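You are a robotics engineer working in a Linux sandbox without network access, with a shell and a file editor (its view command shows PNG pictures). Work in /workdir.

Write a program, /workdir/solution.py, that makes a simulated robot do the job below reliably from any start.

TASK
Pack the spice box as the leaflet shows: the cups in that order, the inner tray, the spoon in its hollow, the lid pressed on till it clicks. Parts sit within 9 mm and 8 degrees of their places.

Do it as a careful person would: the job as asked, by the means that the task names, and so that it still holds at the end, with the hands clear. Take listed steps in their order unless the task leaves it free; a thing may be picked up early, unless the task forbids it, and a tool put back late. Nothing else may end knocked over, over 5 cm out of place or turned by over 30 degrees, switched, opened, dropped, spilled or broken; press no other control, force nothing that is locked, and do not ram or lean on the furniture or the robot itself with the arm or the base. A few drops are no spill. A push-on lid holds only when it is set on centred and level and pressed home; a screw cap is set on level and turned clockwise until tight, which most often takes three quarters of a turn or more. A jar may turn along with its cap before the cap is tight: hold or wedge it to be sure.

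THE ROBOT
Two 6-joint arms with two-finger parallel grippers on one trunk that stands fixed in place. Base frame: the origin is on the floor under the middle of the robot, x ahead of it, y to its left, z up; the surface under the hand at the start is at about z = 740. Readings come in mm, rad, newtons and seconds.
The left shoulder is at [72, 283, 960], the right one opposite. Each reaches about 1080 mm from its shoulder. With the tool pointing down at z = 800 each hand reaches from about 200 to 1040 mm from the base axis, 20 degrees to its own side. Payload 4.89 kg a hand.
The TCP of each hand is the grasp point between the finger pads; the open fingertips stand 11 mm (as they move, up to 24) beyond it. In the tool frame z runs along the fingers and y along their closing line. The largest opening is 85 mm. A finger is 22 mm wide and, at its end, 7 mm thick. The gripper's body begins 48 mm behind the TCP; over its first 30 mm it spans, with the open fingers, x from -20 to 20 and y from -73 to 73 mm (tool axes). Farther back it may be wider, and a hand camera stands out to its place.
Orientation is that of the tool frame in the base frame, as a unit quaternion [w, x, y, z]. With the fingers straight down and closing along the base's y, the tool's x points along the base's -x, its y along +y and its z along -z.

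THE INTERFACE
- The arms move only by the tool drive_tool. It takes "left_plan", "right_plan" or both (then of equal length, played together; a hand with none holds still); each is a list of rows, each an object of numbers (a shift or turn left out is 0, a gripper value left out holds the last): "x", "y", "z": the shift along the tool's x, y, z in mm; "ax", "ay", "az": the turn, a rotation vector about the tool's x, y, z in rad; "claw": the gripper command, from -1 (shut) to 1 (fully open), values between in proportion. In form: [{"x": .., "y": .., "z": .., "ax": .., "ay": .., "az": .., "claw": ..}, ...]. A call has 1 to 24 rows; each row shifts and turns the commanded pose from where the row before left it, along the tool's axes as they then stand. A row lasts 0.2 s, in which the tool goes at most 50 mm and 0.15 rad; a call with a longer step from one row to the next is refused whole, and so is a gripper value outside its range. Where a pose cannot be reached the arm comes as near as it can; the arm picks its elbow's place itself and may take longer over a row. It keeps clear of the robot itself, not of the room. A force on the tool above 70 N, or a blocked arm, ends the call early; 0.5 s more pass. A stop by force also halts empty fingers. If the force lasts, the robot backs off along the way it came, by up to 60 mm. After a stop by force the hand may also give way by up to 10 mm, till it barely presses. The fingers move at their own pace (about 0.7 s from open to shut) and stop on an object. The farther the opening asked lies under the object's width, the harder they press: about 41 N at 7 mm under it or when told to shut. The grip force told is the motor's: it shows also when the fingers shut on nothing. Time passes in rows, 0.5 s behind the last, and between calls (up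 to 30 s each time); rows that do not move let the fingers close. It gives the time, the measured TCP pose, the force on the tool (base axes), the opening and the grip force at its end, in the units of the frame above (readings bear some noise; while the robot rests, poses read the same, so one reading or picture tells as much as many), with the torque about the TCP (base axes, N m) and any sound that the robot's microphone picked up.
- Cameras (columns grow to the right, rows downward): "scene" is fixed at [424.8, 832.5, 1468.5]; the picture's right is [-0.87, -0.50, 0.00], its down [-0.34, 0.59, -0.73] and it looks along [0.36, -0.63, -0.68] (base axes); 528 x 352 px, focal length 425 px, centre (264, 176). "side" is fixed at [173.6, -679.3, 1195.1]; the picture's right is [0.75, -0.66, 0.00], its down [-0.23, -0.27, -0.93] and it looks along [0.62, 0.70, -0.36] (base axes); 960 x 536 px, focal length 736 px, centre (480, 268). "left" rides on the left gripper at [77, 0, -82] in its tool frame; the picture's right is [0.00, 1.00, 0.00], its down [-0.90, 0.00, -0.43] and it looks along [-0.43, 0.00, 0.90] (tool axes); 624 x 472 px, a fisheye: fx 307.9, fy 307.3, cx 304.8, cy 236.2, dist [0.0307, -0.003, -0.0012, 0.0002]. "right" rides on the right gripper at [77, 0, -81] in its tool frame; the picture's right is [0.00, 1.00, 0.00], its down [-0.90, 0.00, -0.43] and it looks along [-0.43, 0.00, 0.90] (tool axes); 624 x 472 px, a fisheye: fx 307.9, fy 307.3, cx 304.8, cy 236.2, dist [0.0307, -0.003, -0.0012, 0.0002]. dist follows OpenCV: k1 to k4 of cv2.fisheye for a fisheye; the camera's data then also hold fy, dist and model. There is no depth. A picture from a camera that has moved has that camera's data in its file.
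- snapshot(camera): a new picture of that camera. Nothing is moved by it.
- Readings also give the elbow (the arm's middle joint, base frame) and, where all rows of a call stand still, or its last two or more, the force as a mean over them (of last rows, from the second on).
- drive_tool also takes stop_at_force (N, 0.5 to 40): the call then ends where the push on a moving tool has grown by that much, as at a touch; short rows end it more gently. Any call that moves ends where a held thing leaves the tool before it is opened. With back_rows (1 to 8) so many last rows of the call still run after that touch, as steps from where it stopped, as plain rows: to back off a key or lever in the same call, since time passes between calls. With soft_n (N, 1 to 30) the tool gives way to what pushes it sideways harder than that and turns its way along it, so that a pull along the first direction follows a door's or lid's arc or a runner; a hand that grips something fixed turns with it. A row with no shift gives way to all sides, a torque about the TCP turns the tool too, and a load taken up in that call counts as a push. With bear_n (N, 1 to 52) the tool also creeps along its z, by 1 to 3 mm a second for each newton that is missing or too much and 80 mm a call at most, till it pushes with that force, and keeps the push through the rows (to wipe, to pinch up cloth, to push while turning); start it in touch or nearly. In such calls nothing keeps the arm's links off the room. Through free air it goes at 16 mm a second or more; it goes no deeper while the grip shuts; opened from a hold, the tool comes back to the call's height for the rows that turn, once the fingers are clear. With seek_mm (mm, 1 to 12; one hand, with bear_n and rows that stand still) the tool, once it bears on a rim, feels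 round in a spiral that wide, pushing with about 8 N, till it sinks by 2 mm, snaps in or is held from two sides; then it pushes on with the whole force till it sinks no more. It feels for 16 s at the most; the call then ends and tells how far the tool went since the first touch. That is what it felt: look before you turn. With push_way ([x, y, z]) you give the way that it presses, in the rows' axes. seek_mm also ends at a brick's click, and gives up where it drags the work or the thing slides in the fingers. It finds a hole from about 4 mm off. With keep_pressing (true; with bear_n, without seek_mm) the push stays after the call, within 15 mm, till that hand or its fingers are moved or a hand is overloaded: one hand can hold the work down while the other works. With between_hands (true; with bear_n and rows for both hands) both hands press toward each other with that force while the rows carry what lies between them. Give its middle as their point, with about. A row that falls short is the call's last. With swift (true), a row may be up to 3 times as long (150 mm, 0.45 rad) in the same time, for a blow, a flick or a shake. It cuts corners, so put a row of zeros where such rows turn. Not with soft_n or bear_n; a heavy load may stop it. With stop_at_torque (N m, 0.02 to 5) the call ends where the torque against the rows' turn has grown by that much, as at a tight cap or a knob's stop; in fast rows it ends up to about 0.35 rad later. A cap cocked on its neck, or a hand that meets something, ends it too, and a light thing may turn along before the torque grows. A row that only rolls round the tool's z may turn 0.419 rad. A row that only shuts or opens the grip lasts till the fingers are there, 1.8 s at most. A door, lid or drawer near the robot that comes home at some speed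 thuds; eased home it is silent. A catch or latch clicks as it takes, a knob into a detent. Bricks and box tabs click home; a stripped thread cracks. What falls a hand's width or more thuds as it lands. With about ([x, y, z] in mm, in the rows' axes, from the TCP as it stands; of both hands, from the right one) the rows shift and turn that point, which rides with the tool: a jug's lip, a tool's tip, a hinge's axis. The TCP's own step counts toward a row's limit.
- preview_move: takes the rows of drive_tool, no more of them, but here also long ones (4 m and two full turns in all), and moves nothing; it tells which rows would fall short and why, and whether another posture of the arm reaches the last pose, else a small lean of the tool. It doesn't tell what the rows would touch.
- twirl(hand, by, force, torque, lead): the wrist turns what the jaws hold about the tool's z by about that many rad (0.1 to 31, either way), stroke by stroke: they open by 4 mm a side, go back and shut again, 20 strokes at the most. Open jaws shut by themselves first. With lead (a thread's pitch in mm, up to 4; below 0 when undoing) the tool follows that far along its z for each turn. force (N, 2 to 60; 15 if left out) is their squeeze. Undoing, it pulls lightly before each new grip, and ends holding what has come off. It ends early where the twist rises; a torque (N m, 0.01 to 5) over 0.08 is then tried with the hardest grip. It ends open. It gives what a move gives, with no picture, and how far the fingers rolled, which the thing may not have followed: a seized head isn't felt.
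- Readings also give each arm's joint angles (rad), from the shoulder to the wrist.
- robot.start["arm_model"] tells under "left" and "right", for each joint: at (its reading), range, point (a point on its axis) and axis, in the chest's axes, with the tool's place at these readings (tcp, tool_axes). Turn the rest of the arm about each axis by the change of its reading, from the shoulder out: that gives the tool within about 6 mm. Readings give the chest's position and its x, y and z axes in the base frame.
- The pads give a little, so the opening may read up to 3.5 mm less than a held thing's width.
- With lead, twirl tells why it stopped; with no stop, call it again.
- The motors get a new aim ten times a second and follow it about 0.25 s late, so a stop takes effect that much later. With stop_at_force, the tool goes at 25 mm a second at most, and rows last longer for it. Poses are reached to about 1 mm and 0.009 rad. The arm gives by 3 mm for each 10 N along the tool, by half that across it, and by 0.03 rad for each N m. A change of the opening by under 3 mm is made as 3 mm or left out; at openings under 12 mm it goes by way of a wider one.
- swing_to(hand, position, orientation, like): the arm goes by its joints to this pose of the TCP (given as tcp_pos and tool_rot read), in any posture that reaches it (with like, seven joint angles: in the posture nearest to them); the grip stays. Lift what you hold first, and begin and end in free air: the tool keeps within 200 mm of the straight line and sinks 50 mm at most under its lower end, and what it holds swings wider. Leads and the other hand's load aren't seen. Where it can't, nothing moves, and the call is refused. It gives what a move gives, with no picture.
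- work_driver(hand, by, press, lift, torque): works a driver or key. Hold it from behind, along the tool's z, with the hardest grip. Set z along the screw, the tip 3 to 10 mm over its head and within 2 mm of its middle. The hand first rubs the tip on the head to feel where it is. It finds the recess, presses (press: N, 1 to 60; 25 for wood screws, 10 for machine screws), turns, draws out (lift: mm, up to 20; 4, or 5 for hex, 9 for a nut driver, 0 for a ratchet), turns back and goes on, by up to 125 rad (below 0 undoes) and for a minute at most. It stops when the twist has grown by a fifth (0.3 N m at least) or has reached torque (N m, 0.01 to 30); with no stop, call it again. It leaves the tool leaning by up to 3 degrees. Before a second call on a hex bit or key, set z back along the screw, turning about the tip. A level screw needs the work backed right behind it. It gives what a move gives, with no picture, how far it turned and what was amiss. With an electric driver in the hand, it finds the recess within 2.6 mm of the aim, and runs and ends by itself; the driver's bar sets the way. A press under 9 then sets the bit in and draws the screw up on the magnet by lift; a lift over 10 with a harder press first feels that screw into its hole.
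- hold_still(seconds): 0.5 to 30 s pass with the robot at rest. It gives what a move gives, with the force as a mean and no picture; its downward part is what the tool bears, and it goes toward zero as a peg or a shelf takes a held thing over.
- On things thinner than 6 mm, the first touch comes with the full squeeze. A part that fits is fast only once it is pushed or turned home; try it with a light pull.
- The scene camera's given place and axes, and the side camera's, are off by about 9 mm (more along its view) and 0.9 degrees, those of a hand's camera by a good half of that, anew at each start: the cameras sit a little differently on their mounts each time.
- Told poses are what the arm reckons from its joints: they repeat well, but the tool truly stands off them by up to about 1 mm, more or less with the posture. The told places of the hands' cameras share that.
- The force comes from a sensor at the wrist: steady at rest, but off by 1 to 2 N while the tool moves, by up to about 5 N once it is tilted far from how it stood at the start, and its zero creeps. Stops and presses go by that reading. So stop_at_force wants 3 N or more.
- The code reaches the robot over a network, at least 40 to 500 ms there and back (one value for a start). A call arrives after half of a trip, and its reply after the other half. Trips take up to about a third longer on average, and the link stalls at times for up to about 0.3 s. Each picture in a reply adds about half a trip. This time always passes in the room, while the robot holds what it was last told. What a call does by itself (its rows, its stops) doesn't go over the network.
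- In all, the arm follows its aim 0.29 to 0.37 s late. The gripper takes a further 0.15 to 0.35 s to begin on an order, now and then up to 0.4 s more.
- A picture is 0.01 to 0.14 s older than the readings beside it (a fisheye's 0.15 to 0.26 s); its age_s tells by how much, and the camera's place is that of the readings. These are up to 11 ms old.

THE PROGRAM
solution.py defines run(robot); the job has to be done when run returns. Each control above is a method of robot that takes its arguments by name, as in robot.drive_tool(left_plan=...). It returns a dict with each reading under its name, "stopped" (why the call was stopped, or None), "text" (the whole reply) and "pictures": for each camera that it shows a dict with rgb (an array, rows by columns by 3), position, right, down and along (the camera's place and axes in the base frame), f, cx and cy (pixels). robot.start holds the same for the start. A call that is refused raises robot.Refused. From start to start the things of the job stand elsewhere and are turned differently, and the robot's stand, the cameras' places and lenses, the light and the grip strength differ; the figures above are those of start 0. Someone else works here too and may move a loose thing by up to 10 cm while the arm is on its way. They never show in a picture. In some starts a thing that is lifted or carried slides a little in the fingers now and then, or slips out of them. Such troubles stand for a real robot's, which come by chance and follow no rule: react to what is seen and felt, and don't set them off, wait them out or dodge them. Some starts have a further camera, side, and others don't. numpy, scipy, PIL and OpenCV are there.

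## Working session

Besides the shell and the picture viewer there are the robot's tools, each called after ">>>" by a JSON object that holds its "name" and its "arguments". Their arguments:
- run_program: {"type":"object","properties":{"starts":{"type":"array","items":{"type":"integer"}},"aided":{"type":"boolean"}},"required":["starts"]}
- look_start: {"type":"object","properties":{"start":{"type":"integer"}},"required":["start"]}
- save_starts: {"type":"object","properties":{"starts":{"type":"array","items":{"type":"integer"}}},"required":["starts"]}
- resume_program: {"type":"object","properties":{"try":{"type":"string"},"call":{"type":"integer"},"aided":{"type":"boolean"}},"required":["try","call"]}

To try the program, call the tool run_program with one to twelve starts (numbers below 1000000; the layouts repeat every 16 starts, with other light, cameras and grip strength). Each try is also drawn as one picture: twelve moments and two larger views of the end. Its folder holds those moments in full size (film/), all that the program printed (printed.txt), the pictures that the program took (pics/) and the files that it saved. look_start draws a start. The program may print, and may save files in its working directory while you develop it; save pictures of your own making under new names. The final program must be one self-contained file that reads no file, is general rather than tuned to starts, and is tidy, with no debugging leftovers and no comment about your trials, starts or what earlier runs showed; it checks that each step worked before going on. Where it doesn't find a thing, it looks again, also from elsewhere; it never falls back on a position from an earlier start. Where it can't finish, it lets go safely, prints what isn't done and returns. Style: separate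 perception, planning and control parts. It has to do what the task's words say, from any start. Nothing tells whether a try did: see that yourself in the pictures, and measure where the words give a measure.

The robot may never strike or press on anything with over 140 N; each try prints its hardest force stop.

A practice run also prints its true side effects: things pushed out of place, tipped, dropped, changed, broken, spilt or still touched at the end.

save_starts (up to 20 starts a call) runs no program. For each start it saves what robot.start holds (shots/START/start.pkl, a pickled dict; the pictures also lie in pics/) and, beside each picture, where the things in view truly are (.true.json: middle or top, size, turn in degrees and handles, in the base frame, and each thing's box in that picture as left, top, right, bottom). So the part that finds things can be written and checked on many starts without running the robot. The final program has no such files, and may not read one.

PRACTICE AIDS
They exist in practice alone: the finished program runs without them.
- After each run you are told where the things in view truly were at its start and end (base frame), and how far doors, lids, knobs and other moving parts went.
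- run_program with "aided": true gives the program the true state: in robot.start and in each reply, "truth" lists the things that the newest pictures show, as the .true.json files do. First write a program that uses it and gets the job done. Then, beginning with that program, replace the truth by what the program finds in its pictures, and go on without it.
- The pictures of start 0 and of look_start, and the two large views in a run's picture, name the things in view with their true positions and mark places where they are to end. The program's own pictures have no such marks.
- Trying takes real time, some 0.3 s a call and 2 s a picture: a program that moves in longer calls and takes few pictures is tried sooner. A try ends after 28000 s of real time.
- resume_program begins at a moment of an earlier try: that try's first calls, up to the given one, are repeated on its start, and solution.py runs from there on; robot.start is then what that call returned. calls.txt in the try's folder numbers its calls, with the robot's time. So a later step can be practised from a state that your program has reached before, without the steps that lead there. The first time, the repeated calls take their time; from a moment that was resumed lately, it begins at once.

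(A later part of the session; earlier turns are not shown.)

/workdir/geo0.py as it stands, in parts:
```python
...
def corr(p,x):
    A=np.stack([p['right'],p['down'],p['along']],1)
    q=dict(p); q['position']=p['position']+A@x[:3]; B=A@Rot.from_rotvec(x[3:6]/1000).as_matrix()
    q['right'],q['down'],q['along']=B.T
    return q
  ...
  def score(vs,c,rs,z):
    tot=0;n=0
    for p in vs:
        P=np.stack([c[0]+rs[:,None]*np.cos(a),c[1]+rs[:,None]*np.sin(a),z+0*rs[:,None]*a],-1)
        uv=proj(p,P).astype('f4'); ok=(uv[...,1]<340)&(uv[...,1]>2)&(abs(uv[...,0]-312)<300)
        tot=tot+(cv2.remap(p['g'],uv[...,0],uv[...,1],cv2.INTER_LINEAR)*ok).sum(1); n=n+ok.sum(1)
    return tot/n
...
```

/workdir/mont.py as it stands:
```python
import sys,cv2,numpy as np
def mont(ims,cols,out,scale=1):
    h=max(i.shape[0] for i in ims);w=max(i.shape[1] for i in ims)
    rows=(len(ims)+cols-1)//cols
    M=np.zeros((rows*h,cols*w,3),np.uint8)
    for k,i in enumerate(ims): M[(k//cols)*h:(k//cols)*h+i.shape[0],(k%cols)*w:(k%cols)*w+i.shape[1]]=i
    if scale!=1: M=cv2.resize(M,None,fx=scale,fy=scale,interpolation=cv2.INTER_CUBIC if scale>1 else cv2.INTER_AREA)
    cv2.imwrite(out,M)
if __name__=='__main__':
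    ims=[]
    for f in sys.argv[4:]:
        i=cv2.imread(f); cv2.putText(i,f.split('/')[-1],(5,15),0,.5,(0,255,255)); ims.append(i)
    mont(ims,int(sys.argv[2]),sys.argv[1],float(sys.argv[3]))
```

>>> {"name": "run_program", "arguments": {"starts": [1,2,3,4,5,6,7,8,9,10,12,13], "aided": true}}

```text
start 1: the program ran to its end; ended at 48 s after 34 calls; force stops 0; side effects: none; picture: runs/004_start1/film.png
truly, at the start (base frame, mm): round spice box middle [703.0, 163.0, 776.0], turned -4.0 degrees; white salt cup middle [731.0, -305.0, 764.0], turned 27.0 degrees; yellow turmeric cup middle [887.0, 406.0, 764.0], turned -39.0 degrees; red chilli powder cup middle [968.0, -49.0, 764.0], turned -157.0 degrees; green fennel seed cup middle [907.0, -206.0, 764.0], turned -153.0 degrees; black mustard seed cup middle [968.0, 240.0, 764.0], turned -160.0 degrees; orange sambar powder cup middle [911.0, 138.0, 764.0], turned -55.0 degrees; brown cumin cup middle [815.0, -34.0, 764.0], turned -85.0 degrees; inner tray middle [639.0, 438.0, 749.0], turned 48.0 degrees; spice spoon middle [892.0, 530.0, 745.0], turned 163.0 degrees; spice box lid middle [627.0, -90.0, 759.0], turned -125.0 degrees
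truly, at the end (base frame, mm): round spice box middle [703.0, 163.0, 776.0], turned -4.0 degrees; white salt cup middle [731.0, -305.0, 764.0], turned 27.0 degrees; yellow turmeric cup middle [887.0, 406.0, 764.0], turned -39.0 degrees; red chilli powder cup middle [968.0, -49.0, 764.0], turned -157.0 degrees; green fennel seed cup middle [907.0, -206.0, 764.0], turned -153.0 degrees; black mustard seed cup middle [968.0, 240.0, 764.0], turned -160.0 degrees; orange sambar powder cup middle [911.0, 138.0, 764.0], turned -55.0 degrees; brown cumin cup middle [815.0, -34.0, 764.0], turned -85.0 degrees; inner tray middle [639.0, 438.0, 749.0], turned 48.0 degrees; spice spoon middle [892.0, 530.0, 745.0], turned 163.0 degrees; spice box lid middle [627.0, -90.0, 759.0], turned -125.0 degrees

start 2: the program ran to its end; ended at 61 s after 34 calls; force stops 0; side effects: none; picture: runs/004_start2/film.png
truly, at the start (base frame, mm): round spice box middle [703.0, 174.0, 776.0], turned -13.0 degrees; white salt cup middle [863.0, -1.0, 764.0], turned 67.0 degrees; yellow turmeric cup middle [926.0, 546.0, 764.0], turned -6.0 degrees; red chilli powder cup middle [972.0, -134.0, 764.0], turned -98.0 degrees; green fennel seed cup middle [915.0, -250.0, 764.0], turned -34.0 degrees; black mustard seed cup middle [891.0, 93.0, 764.0], turned 40.0 degrees; orange sambar powder cup middle [949.0, 182.0, 764.0], turned -94.0 degrees; brown cumin cup middle [712.0, -360.0, 764.0], turned -64.0 degrees; inner tray middle [690.0, 437.0, 749.0], turned 179.0 degrees; spice spoon middle [916.0, 310.0, 745.0], turned 33.0 degrees; spice box lid middle [633.0, -132.0, 759.0], turned -123.0 degrees
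truly, at the end (base frame, mm): round spice box middle [703.0, 174.0, 776.0], turned -13.0 degrees; white salt cup middle [863.0, -1.0, 764.0], turned 67.0 degrees; yellow turmeric cup middle [926.0, 546.0, 764.0], turned -6.0 degrees; red chilli powder cup middle [972.0, -134.0, 764.0], turned -98.0 degrees; green fennel seed cup middle [915.0, -250.0, 764.0], turned -34.0 degrees; black mustard seed cup middle [891.0, 93.0, 764.0], turned 40.0 degrees; orange sambar powder cup middle [949.0, 182.0, 764.0], turned -94.0 degrees; brown cumin cup middle [712.0, -360.0, 764.0], turned -64.0 degrees; inner tray middle [690.0, 437.0, 749.0], turned 179.0 degrees; spice spoon middle [916.0, 310.0, 745.0], turned 33.0 degrees; spice box lid middle [633.0, -132.0, 759.0], turned -123.0 degrees

start 3: the program ran to its end; ended at 50 s after 34 calls; force stops 0; side effects: none; picture: runs/004_start3/film.png
truly, at the start (base frame, mm): round spice box middle [728.0, -37.0, 776.0], turned -171.0 degrees; white salt cup middle [782.0, -500.0, 764.0], turned -55.0 degrees; yellow turmeric cup middle [734.0, 382.0, 764.0], turned 143.0 degrees; red chilli powder cup middle [843.0, 174.0, 764.0], turned 164.0 degrees; green fennel seed cup middle [857.0, -251.0, 764.0], turned 77.0 degrees; black mustard seed cup middle [990.0, 306.0, 764.0], turned -5.0 degrees; orange sambar powder cup middle [905.0, -144.0, 764.0], turned -28.0 degrees; brown cumin cup middle [887.0, -401.0, 764.0], turned -23.0 degrees; inner tray middle [664.0, 187.0, 749.0], turned -2.0 degrees; spice spoon middle [978.0, -38.0, 745.0], turned 2.0 degrees; spice box lid middle [644.0, -295.0, 759.0], turned 112.0 degrees
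truly, at the end (base frame, mm): round spice box middle [728.0, -37.0, 776.0], turned -171.0 degrees; white salt cup middle [782.0, -500.0, 764.0], turned -55.0 degrees; yellow turmeric cup middle [734.0, 382.0, 764.0], turned 143.0 degrees; red chilli powder cup middle [843.0, 174.0, 764.0], turned 164.0 degrees; green fennel seed cup middle [857.0, -251.0, 764.0], turned 77.0 degrees; black mustard seed cup middle [990.0, 306.0, 764.0], turned -5.0 degrees; orange sambar powder cup middle [905.0, -144.0, 764.0], turned -28.0 degrees; brown cumin cup middle [887.0, -401.0, 764.0], turned -23.0 degrees; inner tray middle [664.0, 187.0, 749.0], turned -2.0 degrees; spice spoon middle [978.0, -38.0, 745.0], turned 2.0 degrees; spice box lid middle [644.0, -295.0, 759.0], turned 112.0 degrees

start 4: the program ran to its end; ended at 48 s after 34 calls; force stops 0; side effects: none; picture: runs/004_start4/film.png
truly, at the start (base frame, mm): round spice box middle [652.0, -58.0, 776.0], turned 84.0 degrees; white salt cup middle [801.0, -475.0, 764.0], turned 140.0 degrees; yellow turmeric cup middle [1009.0, 347.0, 764.0], turned -145.0 degrees; red chilli powder cup middle [846.0, -117.0, 764.0], turned -179.0 degrees; green fennel seed cup middle [976.0, -413.0, 764.0], turned -55.0 degrees; black mustard seed cup middle [891.0, 31.0, 764.0], turned 1.0 degrees; orange sambar powder cup middle [944.0, 205.0, 764.0], turned 85.0 degrees; brown cumin cup middle [957.0, -227.0, 764.0], turned -176.0 degrees; inner tray middle [700.0, 187.0, 749.0], turned -88.0 degrees; spice spoon middle [856.0, 389.0, 745.0], turned -67.0 degrees; spice box lid middle [716.0, -300.0, 759.0], turned -12.0 degrees
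truly, at the end (base frame, mm): round spice box middle [652.0, -58.0, 776.0], turned 84.0 degrees; white salt cup middle [801.0, -475.0, 764.0], turned 140.0 degrees; yellow turmeric cup middle [1009.0, 347.0, 764.0], turned -145.0 degrees; red chilli powder cup middle [846.0, -117.0, 764.0], turned -179.0 degrees; green fennel seed cup middle [976.0, -413.0, 764.0], turned -55.0 degrees; black mustard seed cup middle [891.0, 31.0, 764.0], turned 1.0 degrees; orange sambar powder cup middle [944.0, 205.0, 764.0], turned 85.0 degrees; brown cumin cup middle [957.0, -227.0, 764.0], turned -176.0 degrees; inner tray middle [700.0, 187.0, 749.0], turned -88.0 degrees; spice spoon middle [856.0, 389.0, 745.0], turned -67.0 degrees; spice box lid middle [716.0, -300.0, 759.0], turned -12.0 degrees

start 5: the program ran to its end; ended at 47 s after 34 calls; force stops 0; side effects: none; picture: runs/004_start5/film.png
truly, at the start (base frame, mm): round spice box middle [683.0, 87.0, 776.0], turned 173.0 degrees; white salt cup middle [895.0, -278.0, 764.0], turned 171.0 degrees; yellow turmeric cup middle [832.0, 245.0, 764.0], turned -90.0 degrees; red chilli powder cup middle [883.0, -109.0, 764.0], turned -153.0 degrees; green fennel seed cup middle [791.0, -450.0, 764.0], turned -125.0 degrees; black mustard seed cup middle [844.0, 409.0, 764.0], turned -128.0 degrees; orange sambar powder cup middle [913.0, 5.0, 764.0], turned -96.0 degrees; brown cumin cup middle [664.0, -330.0, 764.0], turned 136.0 degrees; inner tray middle [650.0, 370.0, 749.0], turned -17.0 degrees; spice spoon middle [908.0, 533.0, 745.0], turned -40.0 degrees; spice box lid middle [706.0, -151.0, 759.0], turned -104.0 degrees
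truly, at the end (base frame, mm): round spice box middle [683.0, 87.0, 776.0], turned 173.0 degrees; white salt cup middle [895.0, -278.0, 764.0], turned 171.0 degrees; yellow turmeric cup middle [832.0, 245.0, 764.0], turned -90.0 degrees; red chilli powder cup middle [883.0, -109.0, 764.0], turned -153.0 degrees; green fennel seed cup middle [791.0, -450.0, 764.0], turned -125.0 degrees; black mustard seed cup middle [844.0, 409.0, 764.0], turned -128.0 degrees; orange sambar powder cup middle [913.0, 5.0, 764.0], turned -96.0 degrees; brown cumin cup middle [664.0, -330.0, 764.0], turned 136.0 degrees; inner tray middle [650.0, 370.0, 749.0], turned -17.0 degrees; spice spoon middle [908.0, 533.0, 745.0], turned -40.0 degrees; spice box lid middle [706.0, -151.0, 759.0], turned -104.0 degrees

start 6: the program ran to its end; ended at 49 s after 34 calls; force stops 0; side effects: none; picture: runs/004_start6/film.png
truly, at the start (base frame, mm): round spice box middle [680.0, 79.0, 776.0], turned -8.0 degrees; white salt cup middle [921.0, -284.0, 764.0], turned -143.0 degrees; yellow turmeric cup middle [862.0, 341.0, 764.0], turned -108.0 degrees; red chilli powder cup middle [927.0, -13.0, 764.0], turned -141.0 degrees; green fennel seed cup middle [733.0, -379.0, 764.0], turned -127.0 degrees; black mustard seed cup middle [907.0, 254.0, 764.0], turned 4.0 degrees; orange sambar powder cup middle [865.0, 87.0, 764.0], turned -39.0 degrees; brown cumin cup middle [930.0, -152.0, 764.0], turned -80.0 degrees; inner tray middle [686.0, 328.0, 749.0], turned -62.0 degrees; spice spoon middle [970.0, 270.0, 745.0], turned 100.0 degrees; spice box lid middle [710.0, -187.0, 759.0], turned -90.0 degrees
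truly, at the end (base frame, mm): round spice box middle [680.0, 79.0, 776.0], turned -8.0 degrees; white salt cup middle [921.0, -284.0, 764.0], turned -143.0 degrees; yellow turmeric cup middle [862.0, 341.0, 764.0], turned -108.0 degrees; red chilli powder cup middle [927.0, -13.0, 764.0], turned -141.0 degrees; green fennel seed cup middle [733.0, -379.0, 764.0], turned -127.0 degrees; black mustard seed cup middle [907.0, 254.0, 764.0], turned 4.0 degrees; orange sambar powder cup middle [865.0, 87.0, 764.0], turned -39.0 degrees; brown cumin cup middle [930.0, -152.0, 764.0], turned -80.0 degrees; inner tray middle [686.0, 328.0, 749.0], turned -62.0 degrees; spice spoon middle [970.0, 270.0, 745.0], turned 100.0 degrees; spice box lid middle [710.0, -187.0, 759.0], turned -90.0 degrees

start 7: the program ran to its end; ended at 51 s after 34 calls; force stops 0; side effects: none; picture: runs/004_start7/film.png
truly, at the start (base frame, mm): round spice box middle [644.0, 128.0, 776.0], turned -173.0 degrees; white salt cup middle [878.0, 178.0, 764.0], turned 142.0 degrees; yellow turmeric cup middle [657.0, 553.0, 764.0], turned -97.0 degrees; red chilli powder cup middle [929.0, 4.0, 764.0], turned 61.0 degrees; green fennel seed cup middle [826.0, 32.0, 764.0], turned -44.0 degrees; black mustard seed cup middle [913.0, 280.0, 764.0], turned -27.0 degrees; orange sambar powder cup middle [945.0, 379.0, 764.0], turned 36.0 degrees; brown cumin cup middle [777.0, -295.0, 764.0], turned 20.0 degrees; inner tray middle [746.0, 368.0, 749.0], turned -93.0 degrees; spice spoon middle [884.0, 539.0, 745.0], turned 176.0 degrees; spice box lid middle [625.0, -107.0, 759.0], turned 178.0 degrees
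truly, at the end (base frame, mm): round spice box middle [644.0, 128.0, 776.0], turned -173.0 degrees; white salt cup middle [878.0, 178.0, 764.0], turned 142.0 degrees; yellow turmeric cup middle [657.0, 553.0, 764.0], turned -97.0 degrees; red chilli powder cup middle [929.0, 4.0, 764.0], turned 61.0 degrees; green fennel seed cup middle [826.0, 32.0, 764.0], turned -44.0 degrees; black mustard seed cup middle [913.0, 280.0, 764.0], turned -27.0 degrees; orange sambar powder cup middle [945.0, 379.0, 764.0], turned 36.0 degrees; brown cumin cup middle [777.0, -295.0, 764.0], turned 20.0 degrees; inner tray middle [746.0, 368.0, 749.0], turned -93.0 degrees; spice spoon middle [884.0, 539.0, 745.0], turned 176.0 degrees; spice box lid middle [625.0, -107.0, 759.0], turned 178.0 degrees

start 8: the program ran to its end; ended at 46 s after 34 calls; force stops 0; side effects: none; picture: runs/004_start8/film.png
truly, at the start (base frame, mm): round spice box middle [743.0, 141.0, 776.0], turned -5.0 degrees; white salt cup middle [949.0, -91.0, 764.0], turned -177.0 degrees; yellow turmeric cup middle [961.0, 483.0, 764.0], turned 172.0 degrees; red chilli powder cup middle [897.0, 140.0, 764.0], turned 95.0 degrees; green fennel seed cup middle [838.0, -165.0, 764.0], turned 108.0 degrees; black mustard seed cup middle [984.0, 76.0, 764.0], turned 8.0 degrees; orange sambar powder cup middle [918.0, 383.0, 764.0], turned -88.0 degrees; brown cumin cup middle [910.0, -256.0, 764.0], turned -61.0 degrees; inner tray middle [744.0, 407.0, 749.0], turned 127.0 degrees; spice spoon middle [1062.0, 503.0, 745.0], turned 144.0 degrees; spice box lid middle [652.0, -88.0, 759.0], turned -179.0 degrees
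truly, at the end (base frame, mm): round spice box middle [743.0, 141.0, 776.0], turned -5.0 degrees; white salt cup middle [949.0, -91.0, 764.0], turned -177.0 degrees; yellow turmeric cup middle [961.0, 483.0, 764.0], turned 172.0 degrees; red chilli powder cup middle [897.0, 140.0, 764.0], turned 95.0 degrees; green fennel seed cup middle [838.0, -165.0, 764.0], turned 108.0 degrees; black mustard seed cup middle [984.0, 76.0, 764.0], turned 8.0 degrees; orange sambar powder cup middle [918.0, 383.0, 764.0], turned -88.0 degrees; brown cumin cup middle [910.0, -256.0, 764.0], turned -61.0 degrees; inner tray middle [744.0, 407.0, 749.0], turned 127.0 degrees; spice spoon middle [1062.0, 503.0, 745.0], turned 144.0 degrees; spice box lid middle [652.0, -88.0, 759.0], turned -179.0 degrees

start 9: the program ran to its end; ended at 44 s after 34 calls; force stops 0; side effects: none; picture: runs/004_start9/film.png
truly, at the start (base frame, mm): round spice box middle [768.0, -42.0, 776.0], turned -3.0 degrees; white salt cup middle [865.0, -387.0, 764.0], turned -6.0 degrees; yellow turmeric cup middle [872.0, 425.0, 764.0], turned 49.0 degrees; red chilli powder cup middle [955.0, -392.0, 764.0], turned -166.0 degrees; green fennel seed cup middle [836.0, -272.0, 764.0], turned -40.0 degrees; black mustard seed cup middle [944.0, 79.0, 764.0], turned -43.0 degrees; orange sambar powder cup middle [935.0, -40.0, 764.0], turned -165.0 degrees; brown cumin cup middle [924.0, -189.0, 764.0], turned 177.0 degrees; inner tray middle [761.0, 191.0, 749.0], turned -72.0 degrees; spice spoon middle [729.0, 389.0, 745.0], turned -26.0 degrees; spice box lid middle [604.0, -337.0, 759.0], turned -137.0 degrees
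truly, at the end (base frame, mm): round spice box middle [768.0, -42.0, 776.0], turned -3.0 degrees; white salt cup middle [865.0, -387.0, 764.0], turned -6.0 degrees; yellow turmeric cup middle [872.0, 425.0, 764.0], turned 49.0 degrees; red chilli powder cup middle [955.0, -392.0, 764.0], turned -166.0 degrees; green fennel seed cup middle [836.0, -272.0, 764.0], turned -40.0 degrees; black mustard seed cup middle [944.0, 79.0, 764.0], turned -43.0 degrees; orange sambar powder cup middle [935.0, -40.0, 764.0], turned -165.0 degrees; brown cumin cup middle [924.0, -189.0, 764.0], turned 177.0 degrees; inner tray middle [761.0, 191.0, 749.0], turned -72.0 degrees; spice spoon middle [729.0, 389.0, 745.0], turned -26.0 degrees; spice box lid middle [604.0, -337.0, 759.0], turned -137.0 degrees

start 10: the program ran to its end; ended at 51 s after 34 calls; force stops 0; side effects: none; picture: runs/004_start10/film.png
truly, at the start (base frame, mm): round spice box middle [746.0, 1.0, 776.0], turned 85.0 degrees; white salt cup middle [1040.0, -297.0, 764.0], turned -26.0 degrees; yellow turmeric cup middle [754.0, 552.0, 764.0], turned 80.0 degrees; red chilli powder cup middle [897.0, 62.0, 764.0], turned -9.0 degrees; green fennel seed cup middle [901.0, -409.0, 764.0], turned 109.0 degrees; black mustard seed cup middle [826.0, 366.0, 764.0], turned -176.0 degrees; orange sambar powder cup middle [889.0, 241.0, 764.0], turned -145.0 degrees; brown cumin cup middle [932.0, -264.0, 764.0], turned -123.0 degrees; inner tray middle [592.0, 305.0, 749.0], turned 65.0 degrees; spice spoon middle [1012.0, 338.0, 745.0], turned 27.0 degrees; spice box lid middle [718.0, -234.0, 759.0], turned -101.0 degrees
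truly, at the end (base frame, mm): round spice box middle [746.0, 1.0, 776.0], turned 85.0 degrees; white salt cup middle [1040.0, -297.0, 764.0], turned -26.0 degrees; yellow turmeric cup middle [754.0, 552.0, 764.0], turned 80.0 degrees; red chilli powder cup middle [897.0, 62.0, 764.0], turned -9.0 degrees; green fennel seed cup middle [901.0, -409.0, 764.0], turned 109.0 degrees; black mustard seed cup middle [826.0, 366.0, 764.0], turned -176.0 degrees; orange sambar powder cup middle [889.0, 241.0, 764.0], turned -145.0 degrees; brown cumin cup middle [932.0, -264.0, 764.0], turned -123.0 degrees; inner tray middle [592.0, 305.0, 749.0], turned 65.0 degrees; spice spoon middle [1012.0, 338.0, 745.0], turned 27.0 degrees; spice box lid middle [718.0, -234.0, 759.0], turned -101.0 degrees

start 12: the program ran to its end; ended at 52 s after 34 calls; force stops 0; side effects: none; picture: runs/004_start12/film.png
truly, at the start (base frame, mm): round spice box middle [660.0, -142.0, 776.0], turned 139.0 degrees; white salt cup middle [903.0, -485.0, 764.0], turned -129.0 degrees; yellow turmeric cup middle [766.0, 309.0, 764.0], turned -120.0 degrees; red chilli powder cup middle [948.0, -189.0, 764.0], turned 42.0 degrees; green fennel seed cup middle [967.0, -303.0, 764.0], turned -47.0 degrees; black mustard seed cup middle [868.0, 225.0, 764.0], turned -58.0 degrees; orange sambar powder cup middle [998.0, -40.0, 764.0], turned -6.0 degrees; brown cumin cup middle [864.0, -41.0, 764.0], turned 99.0 degrees; inner tray middle [621.0, 130.0, 749.0], turned 87.0 degrees; spice spoon middle [803.0, 64.0, 745.0], turned -30.0 degrees; spice box lid middle [658.0, -398.0, 759.0], turned -88.0 degrees
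truly, at the end (base frame, mm): round spice box middle [660.0, -142.0, 776.0], turned 139.0 degrees; white salt cup middle [903.0, -485.0, 764.0], turned -129.0 degrees; yellow turmeric cup middle [766.0, 309.0, 764.0], turned -120.0 degrees; red chilli powder cup middle [948.0, -189.0, 764.0], turned 42.0 degrees; green fennel seed cup middle [967.0, -303.0, 764.0], turned -47.0 degrees; black mustard seed cup middle [868.0, 225.0, 764.0], turned -58.0 degrees; orange sambar powder cup middle [998.0, -40.0, 764.0], turned -6.0 degrees; brown cumin cup middle [864.0, -41.0, 764.0], turned 99.0 degrees; inner tray middle [621.0, 130.0, 749.0], turned 87.0 degrees; spice spoon middle [803.0, 64.0, 745.0], turned -30.0 degrees; spice box lid middle [658.0, -398.0, 759.0], turned -88.0 degrees

start 13: the program ran to its end; ended at 44 s after 34 calls; force stops 0; side effects: none; picture: runs/004_start13/film.png
truly, at the start (base frame, mm): round spice box middle [712.0, 180.0, 776.0], turned -179.0 degrees; white salt cup middle [914.0, 39.0, 764.0], turned 89.0 degrees; yellow turmeric cup middle [875.0, 125.0, 764.0], turned 146.0 degrees; red chilli powder cup middle [926.0, 297.0, 764.0], turned -74.0 degrees; green fennel seed cup middle [1079.0, -205.0, 764.0], turned -145.0 degrees; black mustard seed cup middle [880.0, 212.0, 764.0], turned 7.0 degrees; orange sambar powder cup middle [975.0, 454.0, 764.0], turned -137.0 degrees; brown cumin cup middle [843.0, -55.0, 764.0], turned 161.0 degrees; inner tray middle [752.0, 388.0, 749.0], turned -93.0 degrees; spice spoon middle [931.0, 579.0, 745.0], turned -165.0 degrees; spice box lid middle [663.0, -75.0, 759.0], turned -87.0 degrees
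truly, at the end (base frame, mm): round spice box middle [712.0, 180.0, 776.0], turned -179.0 degrees; white salt cup middle [914.0, 39.0, 764.0], turned 89.0 degrees; yellow turmeric cup middle [875.0, 125.0, 764.0], turned 146.0 degrees; red chilli powder cup middle [926.0, 297.0, 764.0], turned -74.0 degrees; green fennel seed cup middle [1079.0, -205.0, 764.0], turned -145.0 degrees; black mustard seed cup middle [880.0, 212.0, 764.0], turned 7.0 degrees; orange sambar powder cup middle [975.0, 454.0, 764.0], turned -137.0 degrees; brown cumin cup middle [843.0, -55.0, 764.0], turned 161.0 degrees; inner tray middle [752.0, 388.0, 749.0], turned -93.0 degrees; spice spoon middle [931.0, 579.0, 745.0], turned -165.0 degrees; spice box lid middle [663.0, -75.0, 759.0], turned -87.0 degrees
```

```bash
cd /workdir; mkdir -p src; python3 -c "
import pickle,glob
for f in sorted(glob.glob('runs/004*/log.pkl')):
    L=pickle.load(open(f,'rb')); T={t['name']:t for l in L for t in l['truth']}
    print(f[9:-8],[(n,t['centre'],t['yaw'],t['size']) for n,t in T.items() if not any(k in n for k in('cup','spice','tray'))])
"; python3 mont.py v/a.png 5 .62 $(ls runs/004_start4/pics/*.png | grep -v 000_) $(ls runs/004_start13/pics/*.png | grep -v 000_)
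```

```text
start1 [('leaflet', [1137.0, 123.0, 873.0], -87.0, [420.0, 193.0, 265.0]), ('jaggery canister', [1190.0, -430.0, 793.0], -90.0, [88.0, 88.0, 105.0])]
start10 [('leaflet', [1134.0, -22.0, 873.0], -90.0, [420.0, 193.0, 265.0]), ('jaggery canister', [1190.0, -480.0, 793.0], -90.0, [88.0, 88.0, 105.0])]
start12 [('leaflet', [1149.0, -150.0, 873.0], -90.0, [420.0, 193.0, 265.0])]
start13 [('leaflet', [1098.0, 159.0, 873.0], -90.0, [420.0, 193.0, 265.0]), ('jaggery canister', [1190.0, -380.0, 793.0], -90.0, [88.0, 88.0, 105.0])]
start2 [('leaflet', [1136.0, 106.0, 873.0], -90.0, [420.0, 193.0, 265.0]), ('jaggery canister', [1190.0, -430.0, 793.0], -90.0, [88.0, 88.0, 105.0])]
start3 [('leaflet', [1149.0, -50.0, 873.0], -90.0, [420.0, 193.0, 265.0]), ('jaggery canister', [1190.0, -580.0, 793.0], -90.0, [88.0, 88.0, 105.0])]
start4 [('leaflet', [1136.0, -1.0, 873.0], -87.0, [420.0, 193.0, 265.0]), ('jaggery canister', [1190.0, -580.0, 793.0], -90.0, [88.0, 88.0, 105.0])]
start5 [('leaflet', [1125.0, 118.0, 873.0], -95.0, [420.0, 193.0, 265.0]), ('jaggery canister', [1190.0, -480.0, 793.0], -90.0, [88.0, 88.0, 105.0])]
start6 [('leaflet', [1123.0, 129.0, 873.0], -91.0, [420.0, 193.0, 265.0]), ('jaggery canister', [1190.0, -480.0, 793.0], -90.0, [88.0, 88.0, 105.0])]
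start7 [('leaflet', [1149.0, 150.0, 873.0], -90.0, [420.0, 193.0, 265.0]), ('jaggery canister', [1190.0, -380.0, 793.0], -90.0, [88.0, 88.0, 105.0])]
start8 [('leaflet', [1143.0, 209.0, 873.0], -89.0, [420.0, 193.0, 265.0]), ('jaggery canister', [1190.0, -380.0, 793.0], -90.0, [88.0, 88.0, 105.0])]
start9 [('leaflet', [1149.0, -50.0, 873.0], -90.0, [420.0, 193.0, 265.0]), ('jaggery canister', [1190.0, -580.0, 793.0], -90.0, [88.0, 88.0, 105.0])]
```

View /workdir/v/a.png

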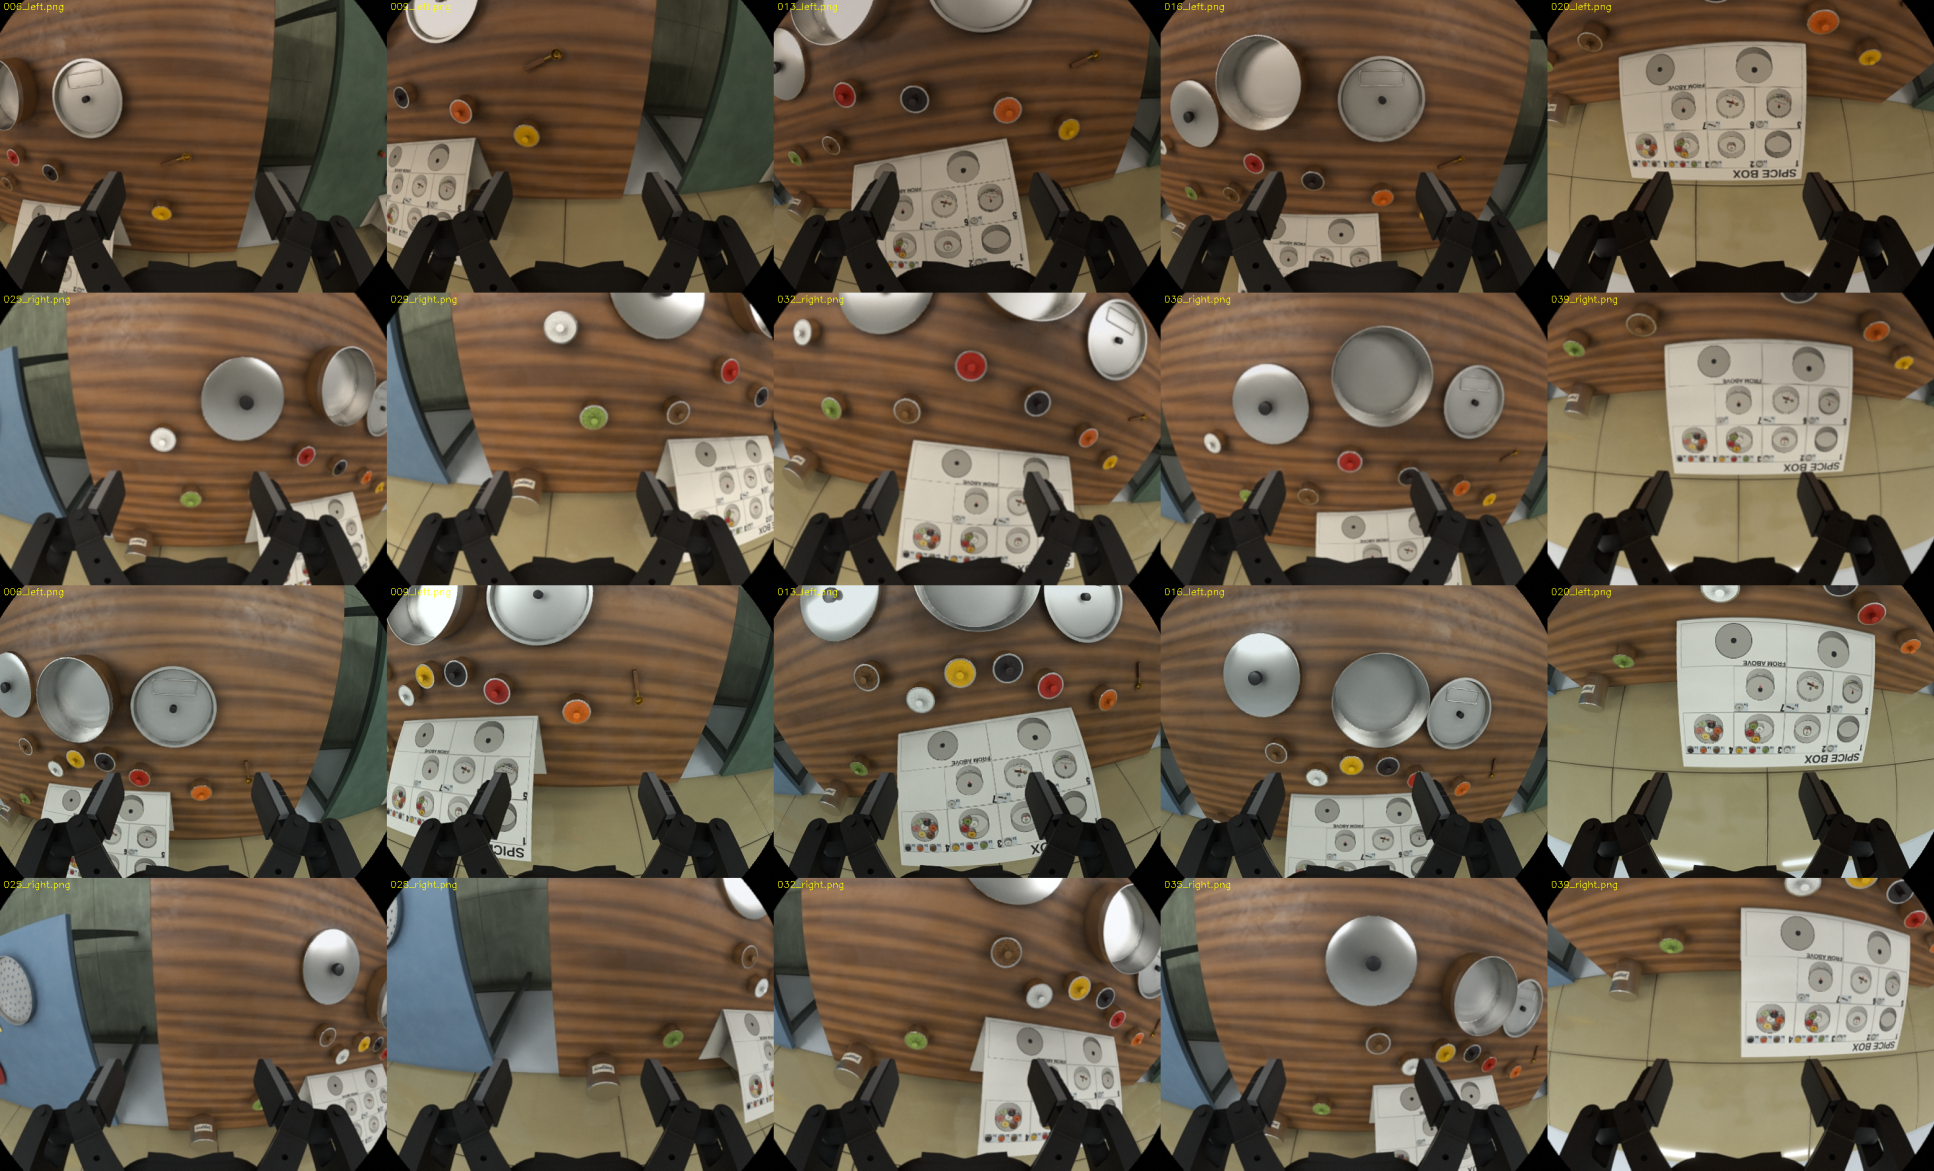

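```bash
cd /workdir; cat > src/a_head.py <<'E'
"""Packs the spice box as its leaflet shows: seven cups, the inner tray, the spoon, the lid.

The file has four parts: geometry, perception (pictures to places), planning (places to hand
poses) and control (moves, skills and the job). Lengths are in mm and angles in degrees, in the
base frame unless said otherwise.
"""
from dataclasses import dataclass, replace
from functools import cached_property, lru_cache
from itertools import product

import cv2
import numpy as np
from scipy.ndimage import gaussian_filter1d, maximum_filter
from scipy.optimize import least_squares, linear_sum_assignment
from scipy.spatial.transform import Rotation

# ======================================================================================
# Geometry
# ======================================================================================

TABLE_Z = 740.0
UP = np.array([0.0, 0.0, 1.0])
SIDES = {"left": 1, "right": -1}


@dataclass(frozen=True)
class Shape:
    """Sizes of a part. Its place is the middle of its rim; heights count from its foot."""
    name: str
    radius: float
    rim_height: float
    top_height: float
    grip_width: float = 0.0
    grip_height: float = 0.0    # how low the fingertips go


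BOX = Shape("box", 91.6, 72.2, 72.2)
CUP = Shape("cup", 28.5, 35.0, 49.0, 14.0, 37.0)
TRAY = Shape("tray", 92.3, 18.4, 18.4, 16.0, 5.5)
LID = Shape("lid", 94.0, 15.0, 38.0, 30.0, 22.5)
SPOON = Shape("spoon", 40.0, 9.0, 10.0, 9.0, 3.0)

BOX_FLOOR = 3.0
CUP_LID_RADIUS = 25.5           # the coloured disc inside a cup's steel rim
RING_RADIUS = 59.3              # on which six cups stand round the middle one
HOLLOW_OFFSET = 46.5            # from the tray's middle, along its -y
HOLLOW_SIZE = (92.0, 32.0)
BOWL_OFFSET = 29.3              # from the spoon's middle, along its -x
BOWL_RADIUS = 11.0
LEAFLET_SIZE = (420.0, 297.0)
LEAFLET_LEAN = 27.0
FINGER_HALF_WIDTH = 11.0
FULL_OPENING = 85.0


def vec(*values):
    return np.array(values, float)


def heading(angle):
    """Level unit vector(s) at that angle from the base's x."""
    angle = np.radians(angle)
    return np.stack([np.cos(angle), np.sin(angle), np.zeros_like(angle)], -1)


def bearing(vector):
    return float(np.degrees(np.arctan2(vector[1], vector[0])))


def wrap(angle):
    return (angle + 180.0) % 360.0 - 180.0


def unit(vector):
    return vector / (np.linalg.norm(vector, axis=-1, keepdims=True) + 1e-12)


def level_distance(a, b):
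    return float(np.linalg.norm(a[:2] - b[:2]))


def at_height(point, z):
    return vec(point[0], point[1], z)


def fingertip_depth(opening):
    """How far the fingertips stand beyond the TCP; the fingers swing on 57 mm links."""
    return np.sqrt(57.15 ** 2 - (opening / 2 - 5.5) ** 2) - 32.95


@dataclass(frozen=True, eq=False)
class Pose:
    """A pose of the TCP. With no yaw, tilt or roll the fingers point down and the camera is on
    the robot's side. Tilt turns about the closing line, the fingers away from the camera."""
    position: np.ndarray
    yaw: float = 0.0
    tilt: float = 0.0
    roll: float = 0.0

    @cached_property
    def axes(self):
        turn = Rotation.from_euler("ZYX", [self.yaw, -self.tilt, self.roll], degrees=True)
        return turn.as_matrix() * vec(-1, 1, -1)

    @classmethod
    def from_axes(cls, position, axes, near_yaw=0.0):
        yaw, pitch, roll = Rotation.from_matrix(axes * vec(-1, 1, -1)).as_euler("ZYX", degrees=True)
        return cls(np.asarray(position, float), near_yaw + wrap(yaw - near_yaw), -pitch, roll)

    def to_base(self, points):
        return self.position + points @ self.axes.T

    def to_tool(self, points):
        return (points - self.position) @ self.axes

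    def shifted(self, by):
        return replace(self, position=self.position + by)

    def at_height(self, z):
        return replace(self, position=at_height(self.position, z))

    def toward(self, goal, share):
        return Pose(self.position + share * (goal.position - self.position),
                    self.yaw + share * (goal.yaw - self.yaw),
                    self.tilt + share * (goal.tilt - self.tilt),
                    self.roll + share * (goal.roll - self.roll))


@dataclass(frozen=True, eq=False)
class Part:
    """A part where it was seen, or where it is to go."""
    shape: Shape
    centre: np.ndarray
    yaw: float = 0.0
    normal: tuple = (0.0, 0.0, 1.0)
    quality: float = 1.0

    @property
    def foot(self):
        return self.centre - self.shape.rim_height * np.asarray(self.normal)

    @property
    def lean(self):
        return float(np.degrees(np.arccos(min(1.0, self.normal[2]))))


def gripper_blocks(opening):
    """Corner points (tool frame) of convex blocks that together enclose the gripper."""
    tip, pad = fingertip_depth(opening), opening / 2
    knuckle = 62 + 0.13 * opening
    outlines = [(11, [(pad, tip), (pad + 7.5, tip), (pad + 7.5, tip - 39), (pad, tip - 39)]),
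                (14, [(pad + 3, tip - 38), (pad + 7, tip - 18), (pad + 13, tip - 20),
                      (pad + 32, tip - 52), (pad + 1, tip - 52)]),
                (20, [(pad + 2, tip - 42), (pad + 30, tip - 48), (knuckle, -72), (knuckle, -90),
                      (5, -90)])]
    blocks = [np.array([(x, side * y, z) for x in (-half, half) for y, z in outline], float)
              for half, outline in outlines for side in (-1, 1)]
    return blocks + [np.array(list(product((-34, 34), (-38, 38), (-69, -90))), float)]


E
cat > src/b_view.py <<'E'
# ======================================================================================
# Perception
# ======================================================================================

class View:
    """A picture of a hand camera, with the pose of the hand that took it.

    mount corrects the camera's told place: a shift (mm) and a turn (rad) in its own axes."""

    def __init__(self, picture, tool, opening, mount=np.zeros(6), gains=np.ones(3)):
        self.picture, self.tool, self.opening, self.gains = picture, tool, opening, gains
        told = np.stack([picture["right"], picture["down"], picture["along"]], 1)
        self.origin = picture["position"] + told @ mount[:3]
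        self.axes = told @ Rotation.from_rotvec(mount[3:]).as_matrix()

    def corrected(self, mount, gains=np.ones(3)):
        return View(self.picture, self.tool, self.opening, mount, gains)

    def project(self, points):
        lens = self.picture
        local = (points - self.origin) @ self.axes
        off_axis = np.hypot(local[..., 0], local[..., 1]) + 1e-9
        angle = np.minimum(np.arctan2(off_axis, local[..., 2]), 1.6)
        bent = angle * np.polyval([*lens["dist"][::-1], 1.0], angle ** 2) / off_axis
        return np.stack([lens["cx"] + lens["f"] * bent * local[..., 0],
                         lens["cy"] + lens["fy"] * bent * local[..., 1]], -1)

    def pixels_per_mm(self, point):
        return self.picture["f"] / np.linalg.norm(point - self.origin)

    @cached_property
    def rgb(self):
        return (self.picture["rgb"] * self.gains).astype(np.float32)

    @cached_property
    def steel(self):
        """High on steel and paper; low on wood, whatever its grain, and on the spices."""
        return self.rgb[..., 2] - 0.5 * self.rgb[..., 0]

    @cached_property
    def brass(self):
        """High on yellowish things; about zero on wood and on anything grey."""
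        red, green, blue = cv2.split(cv2.GaussianBlur(self.rgb, (0, 0), 0.7))
        return (green - 0.45 * red - 0.55 * blue) / (green + 30.0)

    @cached_property
    def clear(self):
        """1 where neither the gripper nor the lens's dark corners hide the scene."""
        lens = self.picture
        mask = np.zeros(lens["rgb"].shape[:2], np.uint8)
        cv2.circle(mask, (round(lens["cx"]), round(lens["cy"])), round(1.07 * lens["f"]), 1, -1)
        for block in gripper_blocks(self.opening):
            corners = self.tool.to_base(block)
            outline = self.project((corners[:, None] + corners[None]) / 2).reshape(-1, 2)
            cv2.fillConvexPoly(mask, cv2.convexHull(outline.astype(np.int32)), 0)
        mask[[0, -1]] = mask[:, [0, -1]] = 0
        return cv2.erode(mask, np.ones((9, 9), np.uint8)).astype(np.float32)

    def sample(self, image, points):
        return sample_pixels(image, self.project(points))

    def shows(self, points):
        return self.sample(self.clear, points) > 0.99


def sample_pixels(image, pixels):
    grid = (pixels if pixels.ndim == 3 else pixels.reshape(1, -1, 2)).astype(np.float32)
    values = cv2.remap(image, grid, None, cv2.INTER_LINEAR, borderMode=cv2.BORDER_REPLICATE)
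    return values.reshape(pixels.shape[:-1] + image.shape[2:])


class Patch:
    """A square of a level plane as a view shows it: columns run along x, rows along y."""

    def __init__(self, view, centre, half_size, step):
        self.step = step
        x, y = self.grid(half_size)
        self.points = centre + np.stack([x, y, np.zeros_like(x)], -1)
        self.pixels = view.project(self.points)
        self.clear = (sample_pixels(view.clear, self.pixels) > 0.99).astype(np.float32)
        self.blur = max(0.5, 0.5 * step * view.pixels_per_mm(centre))

    def grid(self, half_size):
        count = int(np.ceil(half_size / self.step))
        line = np.arange(-count, count + 1) * self.step
        return np.meshgrid(line, line)

    def sample(self, image):
        return sample_pixels(cv2.GaussianBlur(image, (0, 0), self.blur), self.pixels)

    def peaks(self, score, least, spacing, count):
        """The points of the highest local maxima of a score over the patch."""
        top = (score == maximum_filter(score, int(spacing / self.step) | 1)) & (score > least)
        return self.points[top][np.argsort(-score[top])[:count]]


def correlate(image, kernel):
    return cv2.filter2D(image, -1, kernel.astype(np.float32), borderType=cv2.BORDER_CONSTANT)


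# ---- Round rims ----------------------------------------------------------------------

RIM_ANGLES = np.arange(0.0, 360.0, 3.0)


def circle(centre, radius, normal=UP, angles=RIM_ANGLES):
    normal = np.asarray(normal)
    across = unit(np.cross(normal, vec(1, 0, 0)))
    return centre + radius * heading(angles) @ np.stack([np.cross(across, normal), across, normal])


def rim_edges(shape, white=False):
    """The edges that mark a rim: their radius, and +1 if the steel lies inside them."""
    if shape is CUP and not white:
        return (CUP.radius, 1), (CUP_LID_RADIUS, -1)
    return ((shape.radius, 1),)


def search_rims(view, edges, centre, span, count):
    """Rough middles of level rims at the height of centre, up to span from it."""
    radius = edges[0][0]
    patch = Patch(view, centre, span + radius + 5, 1.25 if radius < 50 else 2.5)
    steel = patch.sample(view.steel)
    slope_x, slope_y = cv2.Sobel(steel, -1, 1, 0) / 8, cv2.Sobel(steel, -1, 0, 1) / 8
    weight = patch.clear / (np.hypot(slope_x, slope_y) + 3.0)
    x, y = patch.grid(radius + 5)
    distance = np.hypot(x, y) + 1e-9
    scores = []
    for edge_radius, sign in edges:
        band = np.clip(1 - abs(distance - edge_radius) / patch.step, 0, None)
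        band /= band.sum()
        fall = -sign * (correlate(slope_x * weight, band * x / distance)
                        + correlate(slope_y * weight, band * y / distance))
        scores.append(fall / np.maximum(correlate(patch.clear, band), 0.45))
    return patch.peaks(np.max(scores, 0), 0.3, radius, count)


def trace_edge(view, centre, normal, radius, sign, window):
    """Finds the edge within window pixels of a circle: its angles, pixels and outward ways,
    and the share of the circle that is in view."""
    pixels = view.project(circle(centre, radius, normal))
    along = unit(np.roll(pixels, -1, 0) - np.roll(pixels, 1, 0))
    outward = np.stack([along[:, 1], -along[:, 0]], 1)
    outward *= np.sign(np.sum(outward * (pixels - pixels.mean(0))))
    offsets = np.arange(-window - 2, window + 2.01, 0.125)
    lines = pixels[:, None] + offsets[None, :, None] * outward[:, None]
    fall = -8 * sign * gaussian_filter1d(sample_pixels(view.steel, lines), 6, 1, order=1)
    fall, lines = fall[:, 16:-16], lines[:, 16:-16]
    best = fall.argmax(1)
    shown = sample_pixels(view.clear, lines[:, [0, -1]]).min(1) > 0.99
    found = shown & (fall.max(1) > 2.5) & (best > 0) & (best < fall.shape[1] - 1)
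    return RIM_ANGLES[found], lines[found, best[found]], outward[found], shown.mean()


def edge_errors(view, centre, normal, radius, trace):
    angles, pixels, outward, _ = trace
    return np.sum((view.project(circle(centre, radius, normal, angles)) - pixels) * outward, 1)


def fit_rim(view, guess, edges, height_play=0.05, lean_play=0.01):
    """Refines a part's place on its rim's edges. The plays say how far its height and lean may
    differ from the guess. Returns None unless the picture bears the rim out."""
    def placed(change):
        return guess.centre + change[:3], unit(guess.normal + np.radians(vec(*change[3:], 0)))

    def errors(change):
        return np.concatenate([edge_errors(view, *placed(change), radius, trace)
                               for (radius, _), trace in zip(edges, traces)])

    play = vec(50, 50, height_play, lean_play, lean_play)
    change = np.zeros(5)
    for window in (max(3.0, 3.0 * view.pixels_per_mm(guess.centre)), 3.0, 2.0):
        traces = [trace_edge(view, *placed(change), *edge, window) for edge in edges]
        if sum(len(trace[0]) for trace in traces) < 20:
            return None
        change = least_squares(lambda c: np.r_[soften(errors(c)), c / play], change).x
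    centre, normal = placed(change)
    shown = max(trace[3] for trace in traces)
    matched = max(np.sum(abs(edge_errors(view, centre, normal, radius, trace)) < 1.0)
                  for (radius, _), trace in zip(edges, traces)) / len(RIM_ANGLES)
    if matched < 0.3 or matched < 0.6 * shown:
        return None
    return replace(guess, centre=centre, normal=tuple(normal), quality=matched)


def soften(errors, scale=0.5):
    """Residuals whose squares make a Cauchy loss, so that stray edges hardly count."""
    return np.sign(errors) * scale * np.sqrt(np.log1p((errors / scale) ** 2))


def find_rims(view, shape, foot, span, count=3, edges=None):
    """Upright parts of that shape that stand at the height of foot, up to span from it."""
    edges = edges or rim_edges(shape)
    centre = foot + shape.rim_height * UP
    fits = [fit_rim(view, Part(shape, rough), edges)
            for rough in search_rims(view, edges, centre, span, count)]
    return [fit for fit in fits if fit and level_distance(fit.centre, centre) < span]


E
cat > dev.py <<'E'
import glob,pickle,numpy as np,cv2,time,sys
exec(''.join(open(f).read() for f in sorted(glob.glob('/workdir/src/*.py'))))
from mont import mont
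np.set_printoptions(suppress=True,precision=2,linewidth=200)
def short(n):
    return n.split()[0] if n.endswith('cup') else n.split()[-1]
def oldviews(f):
    out=[]
    for l in pickle.load(open(f,'rb')):
        for h,p in l['pictures'].items():
            if h not in SIDES: continue
            r=l['last'];q=r[h+'_tool_rot']
            v=View(p,Pose.from_axes(r[h+'_tcp_pos'],Rotation.from_quat([*q[1:],q[0]]).as_matrix()),r[h+'_gripper_width'])
            v.T={short(t['name']):t for t in l.get('truth',[])};v.side=h;v.tag=l['tag'];out.append(v)
    return out
def bgr(v): return np.ascontiguousarray(v.picture['rgb'][...,::-1])
def draw(im,v,P,col=(0,255,0)):
    for u in v.project(P).reshape(-1,2): cv2.circle(im,(int(round(u[0])),int(round(u[1]))),0,col,-1)
E
cat > t1.py <<'E'
from dev import *
ims=[]
X={'left':np.array([-2.61,-1.78,3.26,-.34e-3,-3.43e-3,-8.26e-3]),'right':np.array([.16,1.88,-3.12,-3.38e-3,-8.36e-3,.68e-3])}
V=oldviews('runs/002_start0/log.pkl')
for v in (V[0],V[-1]):
    v=v.corrected(X[v.side]); im=bgr(v); im[v.clear<.5,2]+=70; ims.append(im)
mont(ims,2,'v/a.png')
C=[]
for f in sorted(glob.glob('runs/004*/log.pkl')):
    V=oldviews(f); T={};[T.update(v.T) for v in V]
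    seen={n:0 for n in T}; fp=[];t0=time.time()
    for i,v in enumerate(V):
        if i%5==4: continue
        c=at_height(v.origin+vec(120,0,0),740)
        for sh in (CUP,BOX,TRAY,LID):
            for p in find_rims(v,sh,c,330,10 if sh is CUP else 3):
                n=min(T,key=lambda n:level_distance(vec(*T[n]['centre']),p.centre)); d=level_distance(vec(*T[n]['centre']),p.centre)
                if d>15 or (sh is CUP)!=(T[n]['size'][0]==57): fp.append((i,sh.name,p.centre[:2],round(p.quality,2)))
                elif sh is CUP or sh.name==n:
                    seen[n]+=1
    print(f[9:-8],seen,fp,round(time.time()-t0,1))
E
python3 t1.py
```

```text
start1 {'box': 1, 'white': 4, 'yellow': 4, 'red': 3, 'green': 2, 'black': 3, 'orange': 4, 'brown': 4, 'tray': 0, 'spoon': 0, 'lid': 0, 'leaflet': 0, 'canister': 0} [(8, 'cup', array([984.9 , -56.65]), np.float64(1.0)), (8, 'cup', array([927.4, 139.2]), np.float64(0.38)), (8, 'cup', array([ 918.94, -219.13]), np.float64(0.78))] 11.3
start10 {'box': 2, 'white': 0, 'yellow': 2, 'red': 4, 'green': 3, 'black': 4, 'orange': 4, 'brown': 4, 'tray': 2, 'spoon': 0, 'lid': 3, 'leaflet': 0, 'canister': 0} [] 10.3
start12 {'box': 1, 'white': 1, 'yellow': 4, 'red': 3, 'green': 3, 'black': 4, 'orange': 4, 'brown': 4, 'tray': 2, 'spoon': 0, 'lid': 2, 'leaflet': 0} [] 9.8
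start13 {'box': 4, 'white': 3, 'yellow': 4, 'red': 3, 'green': 2, 'black': 4, 'orange': 3, 'brown': 4, 'tray': 4, 'spoon': 0, 'lid': 4, 'leaflet': 0, 'canister': 0} [(0, 'cup', array([862.51, 227.91]), np.float64(0.5)), (1, 'cup', array([1130.99,  278.5 ]), np.float64(0.35))] 10.3
start2 {'box': 3, 'white': 4, 'yellow': 2, 'red': 4, 'green': 4, 'black': 3, 'orange': 4, 'brown': 2, 'tray': 3, 'spoon': 0, 'lid': 1, 'leaflet': 0, 'canister': 0} [] 9.2
start3 {'box': 3, 'white': 2, 'yellow': 4, 'red': 6, 'green': 4, 'black': 2, 'orange': 6, 'brown': 4, 'tray': 3, 'spoon': 0, 'lid': 2, 'leaflet': 0, 'canister': 0} [(0, 'cup', array([1005.55,  299.55]), np.float64(0.91))] 8.8
start4 {'box': 3, 'white': 1, 'yellow': 1, 'red': 5, 'green': 3, 'black': 4, 'orange': 3, 'brown': 3, 'tray': 4, 'spoon': 0, 'lid': 4, 'leaflet': 0, 'canister': 0} [] 9.5
start5 {'box': 4, 'white': 4, 'yellow': 4, 'red': 4, 'green': 3, 'black': 4, 'orange': 4, 'brown': 2, 'tray': 2, 'spoon': 0, 'lid': 4, 'leaflet': 0, 'canister': 0} [] 9.9
start6 {'box': 2, 'white': 3, 'yellow': 4, 'red': 4, 'green': 4, 'black': 4, 'orange': 4, 'brown': 5, 'tray': 1, 'spoon': 0, 'lid': 3, 'leaflet': 0, 'canister': 0} [] 10.2
start7 {'box': 0, 'white': 6, 'yellow': 1, 'red': 4, 'green': 4, 'black': 4, 'orange': 3, 'brown': 4, 'tray': 3, 'spoon': 0, 'lid': 0, 'leaflet': 0, 'canister': 0} [(3, 'cup', array([886.36, 270.58]), np.float64(0.39)), (5, 'tray', array([ 620.76, -122.  ]), np.float64(0.72))] 10.3
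start8 {'box': 4, 'white': 2, 'yellow': 1, 'red': 6, 'green': 6, 'black': 3, 'orange': 4, 'brown': 4, 'tray': 3, 'spoon': 0, 'lid': 2, 'leaflet': 0, 'canister': 0} [(7, 'cup', array([1062.15,   94.3 ]), np.float64(0.51))] 9.4
start9 {'box': 1, 'white': 4, 'yellow': 4, 'red': 3, 'green': 4, 'black': 3, 'orange': 4, 'brown': 3, 'tray': 3, 'spoon': 0, 'lid': 1, 'leaflet': 0, 'canister': 0} [] 10.4
```

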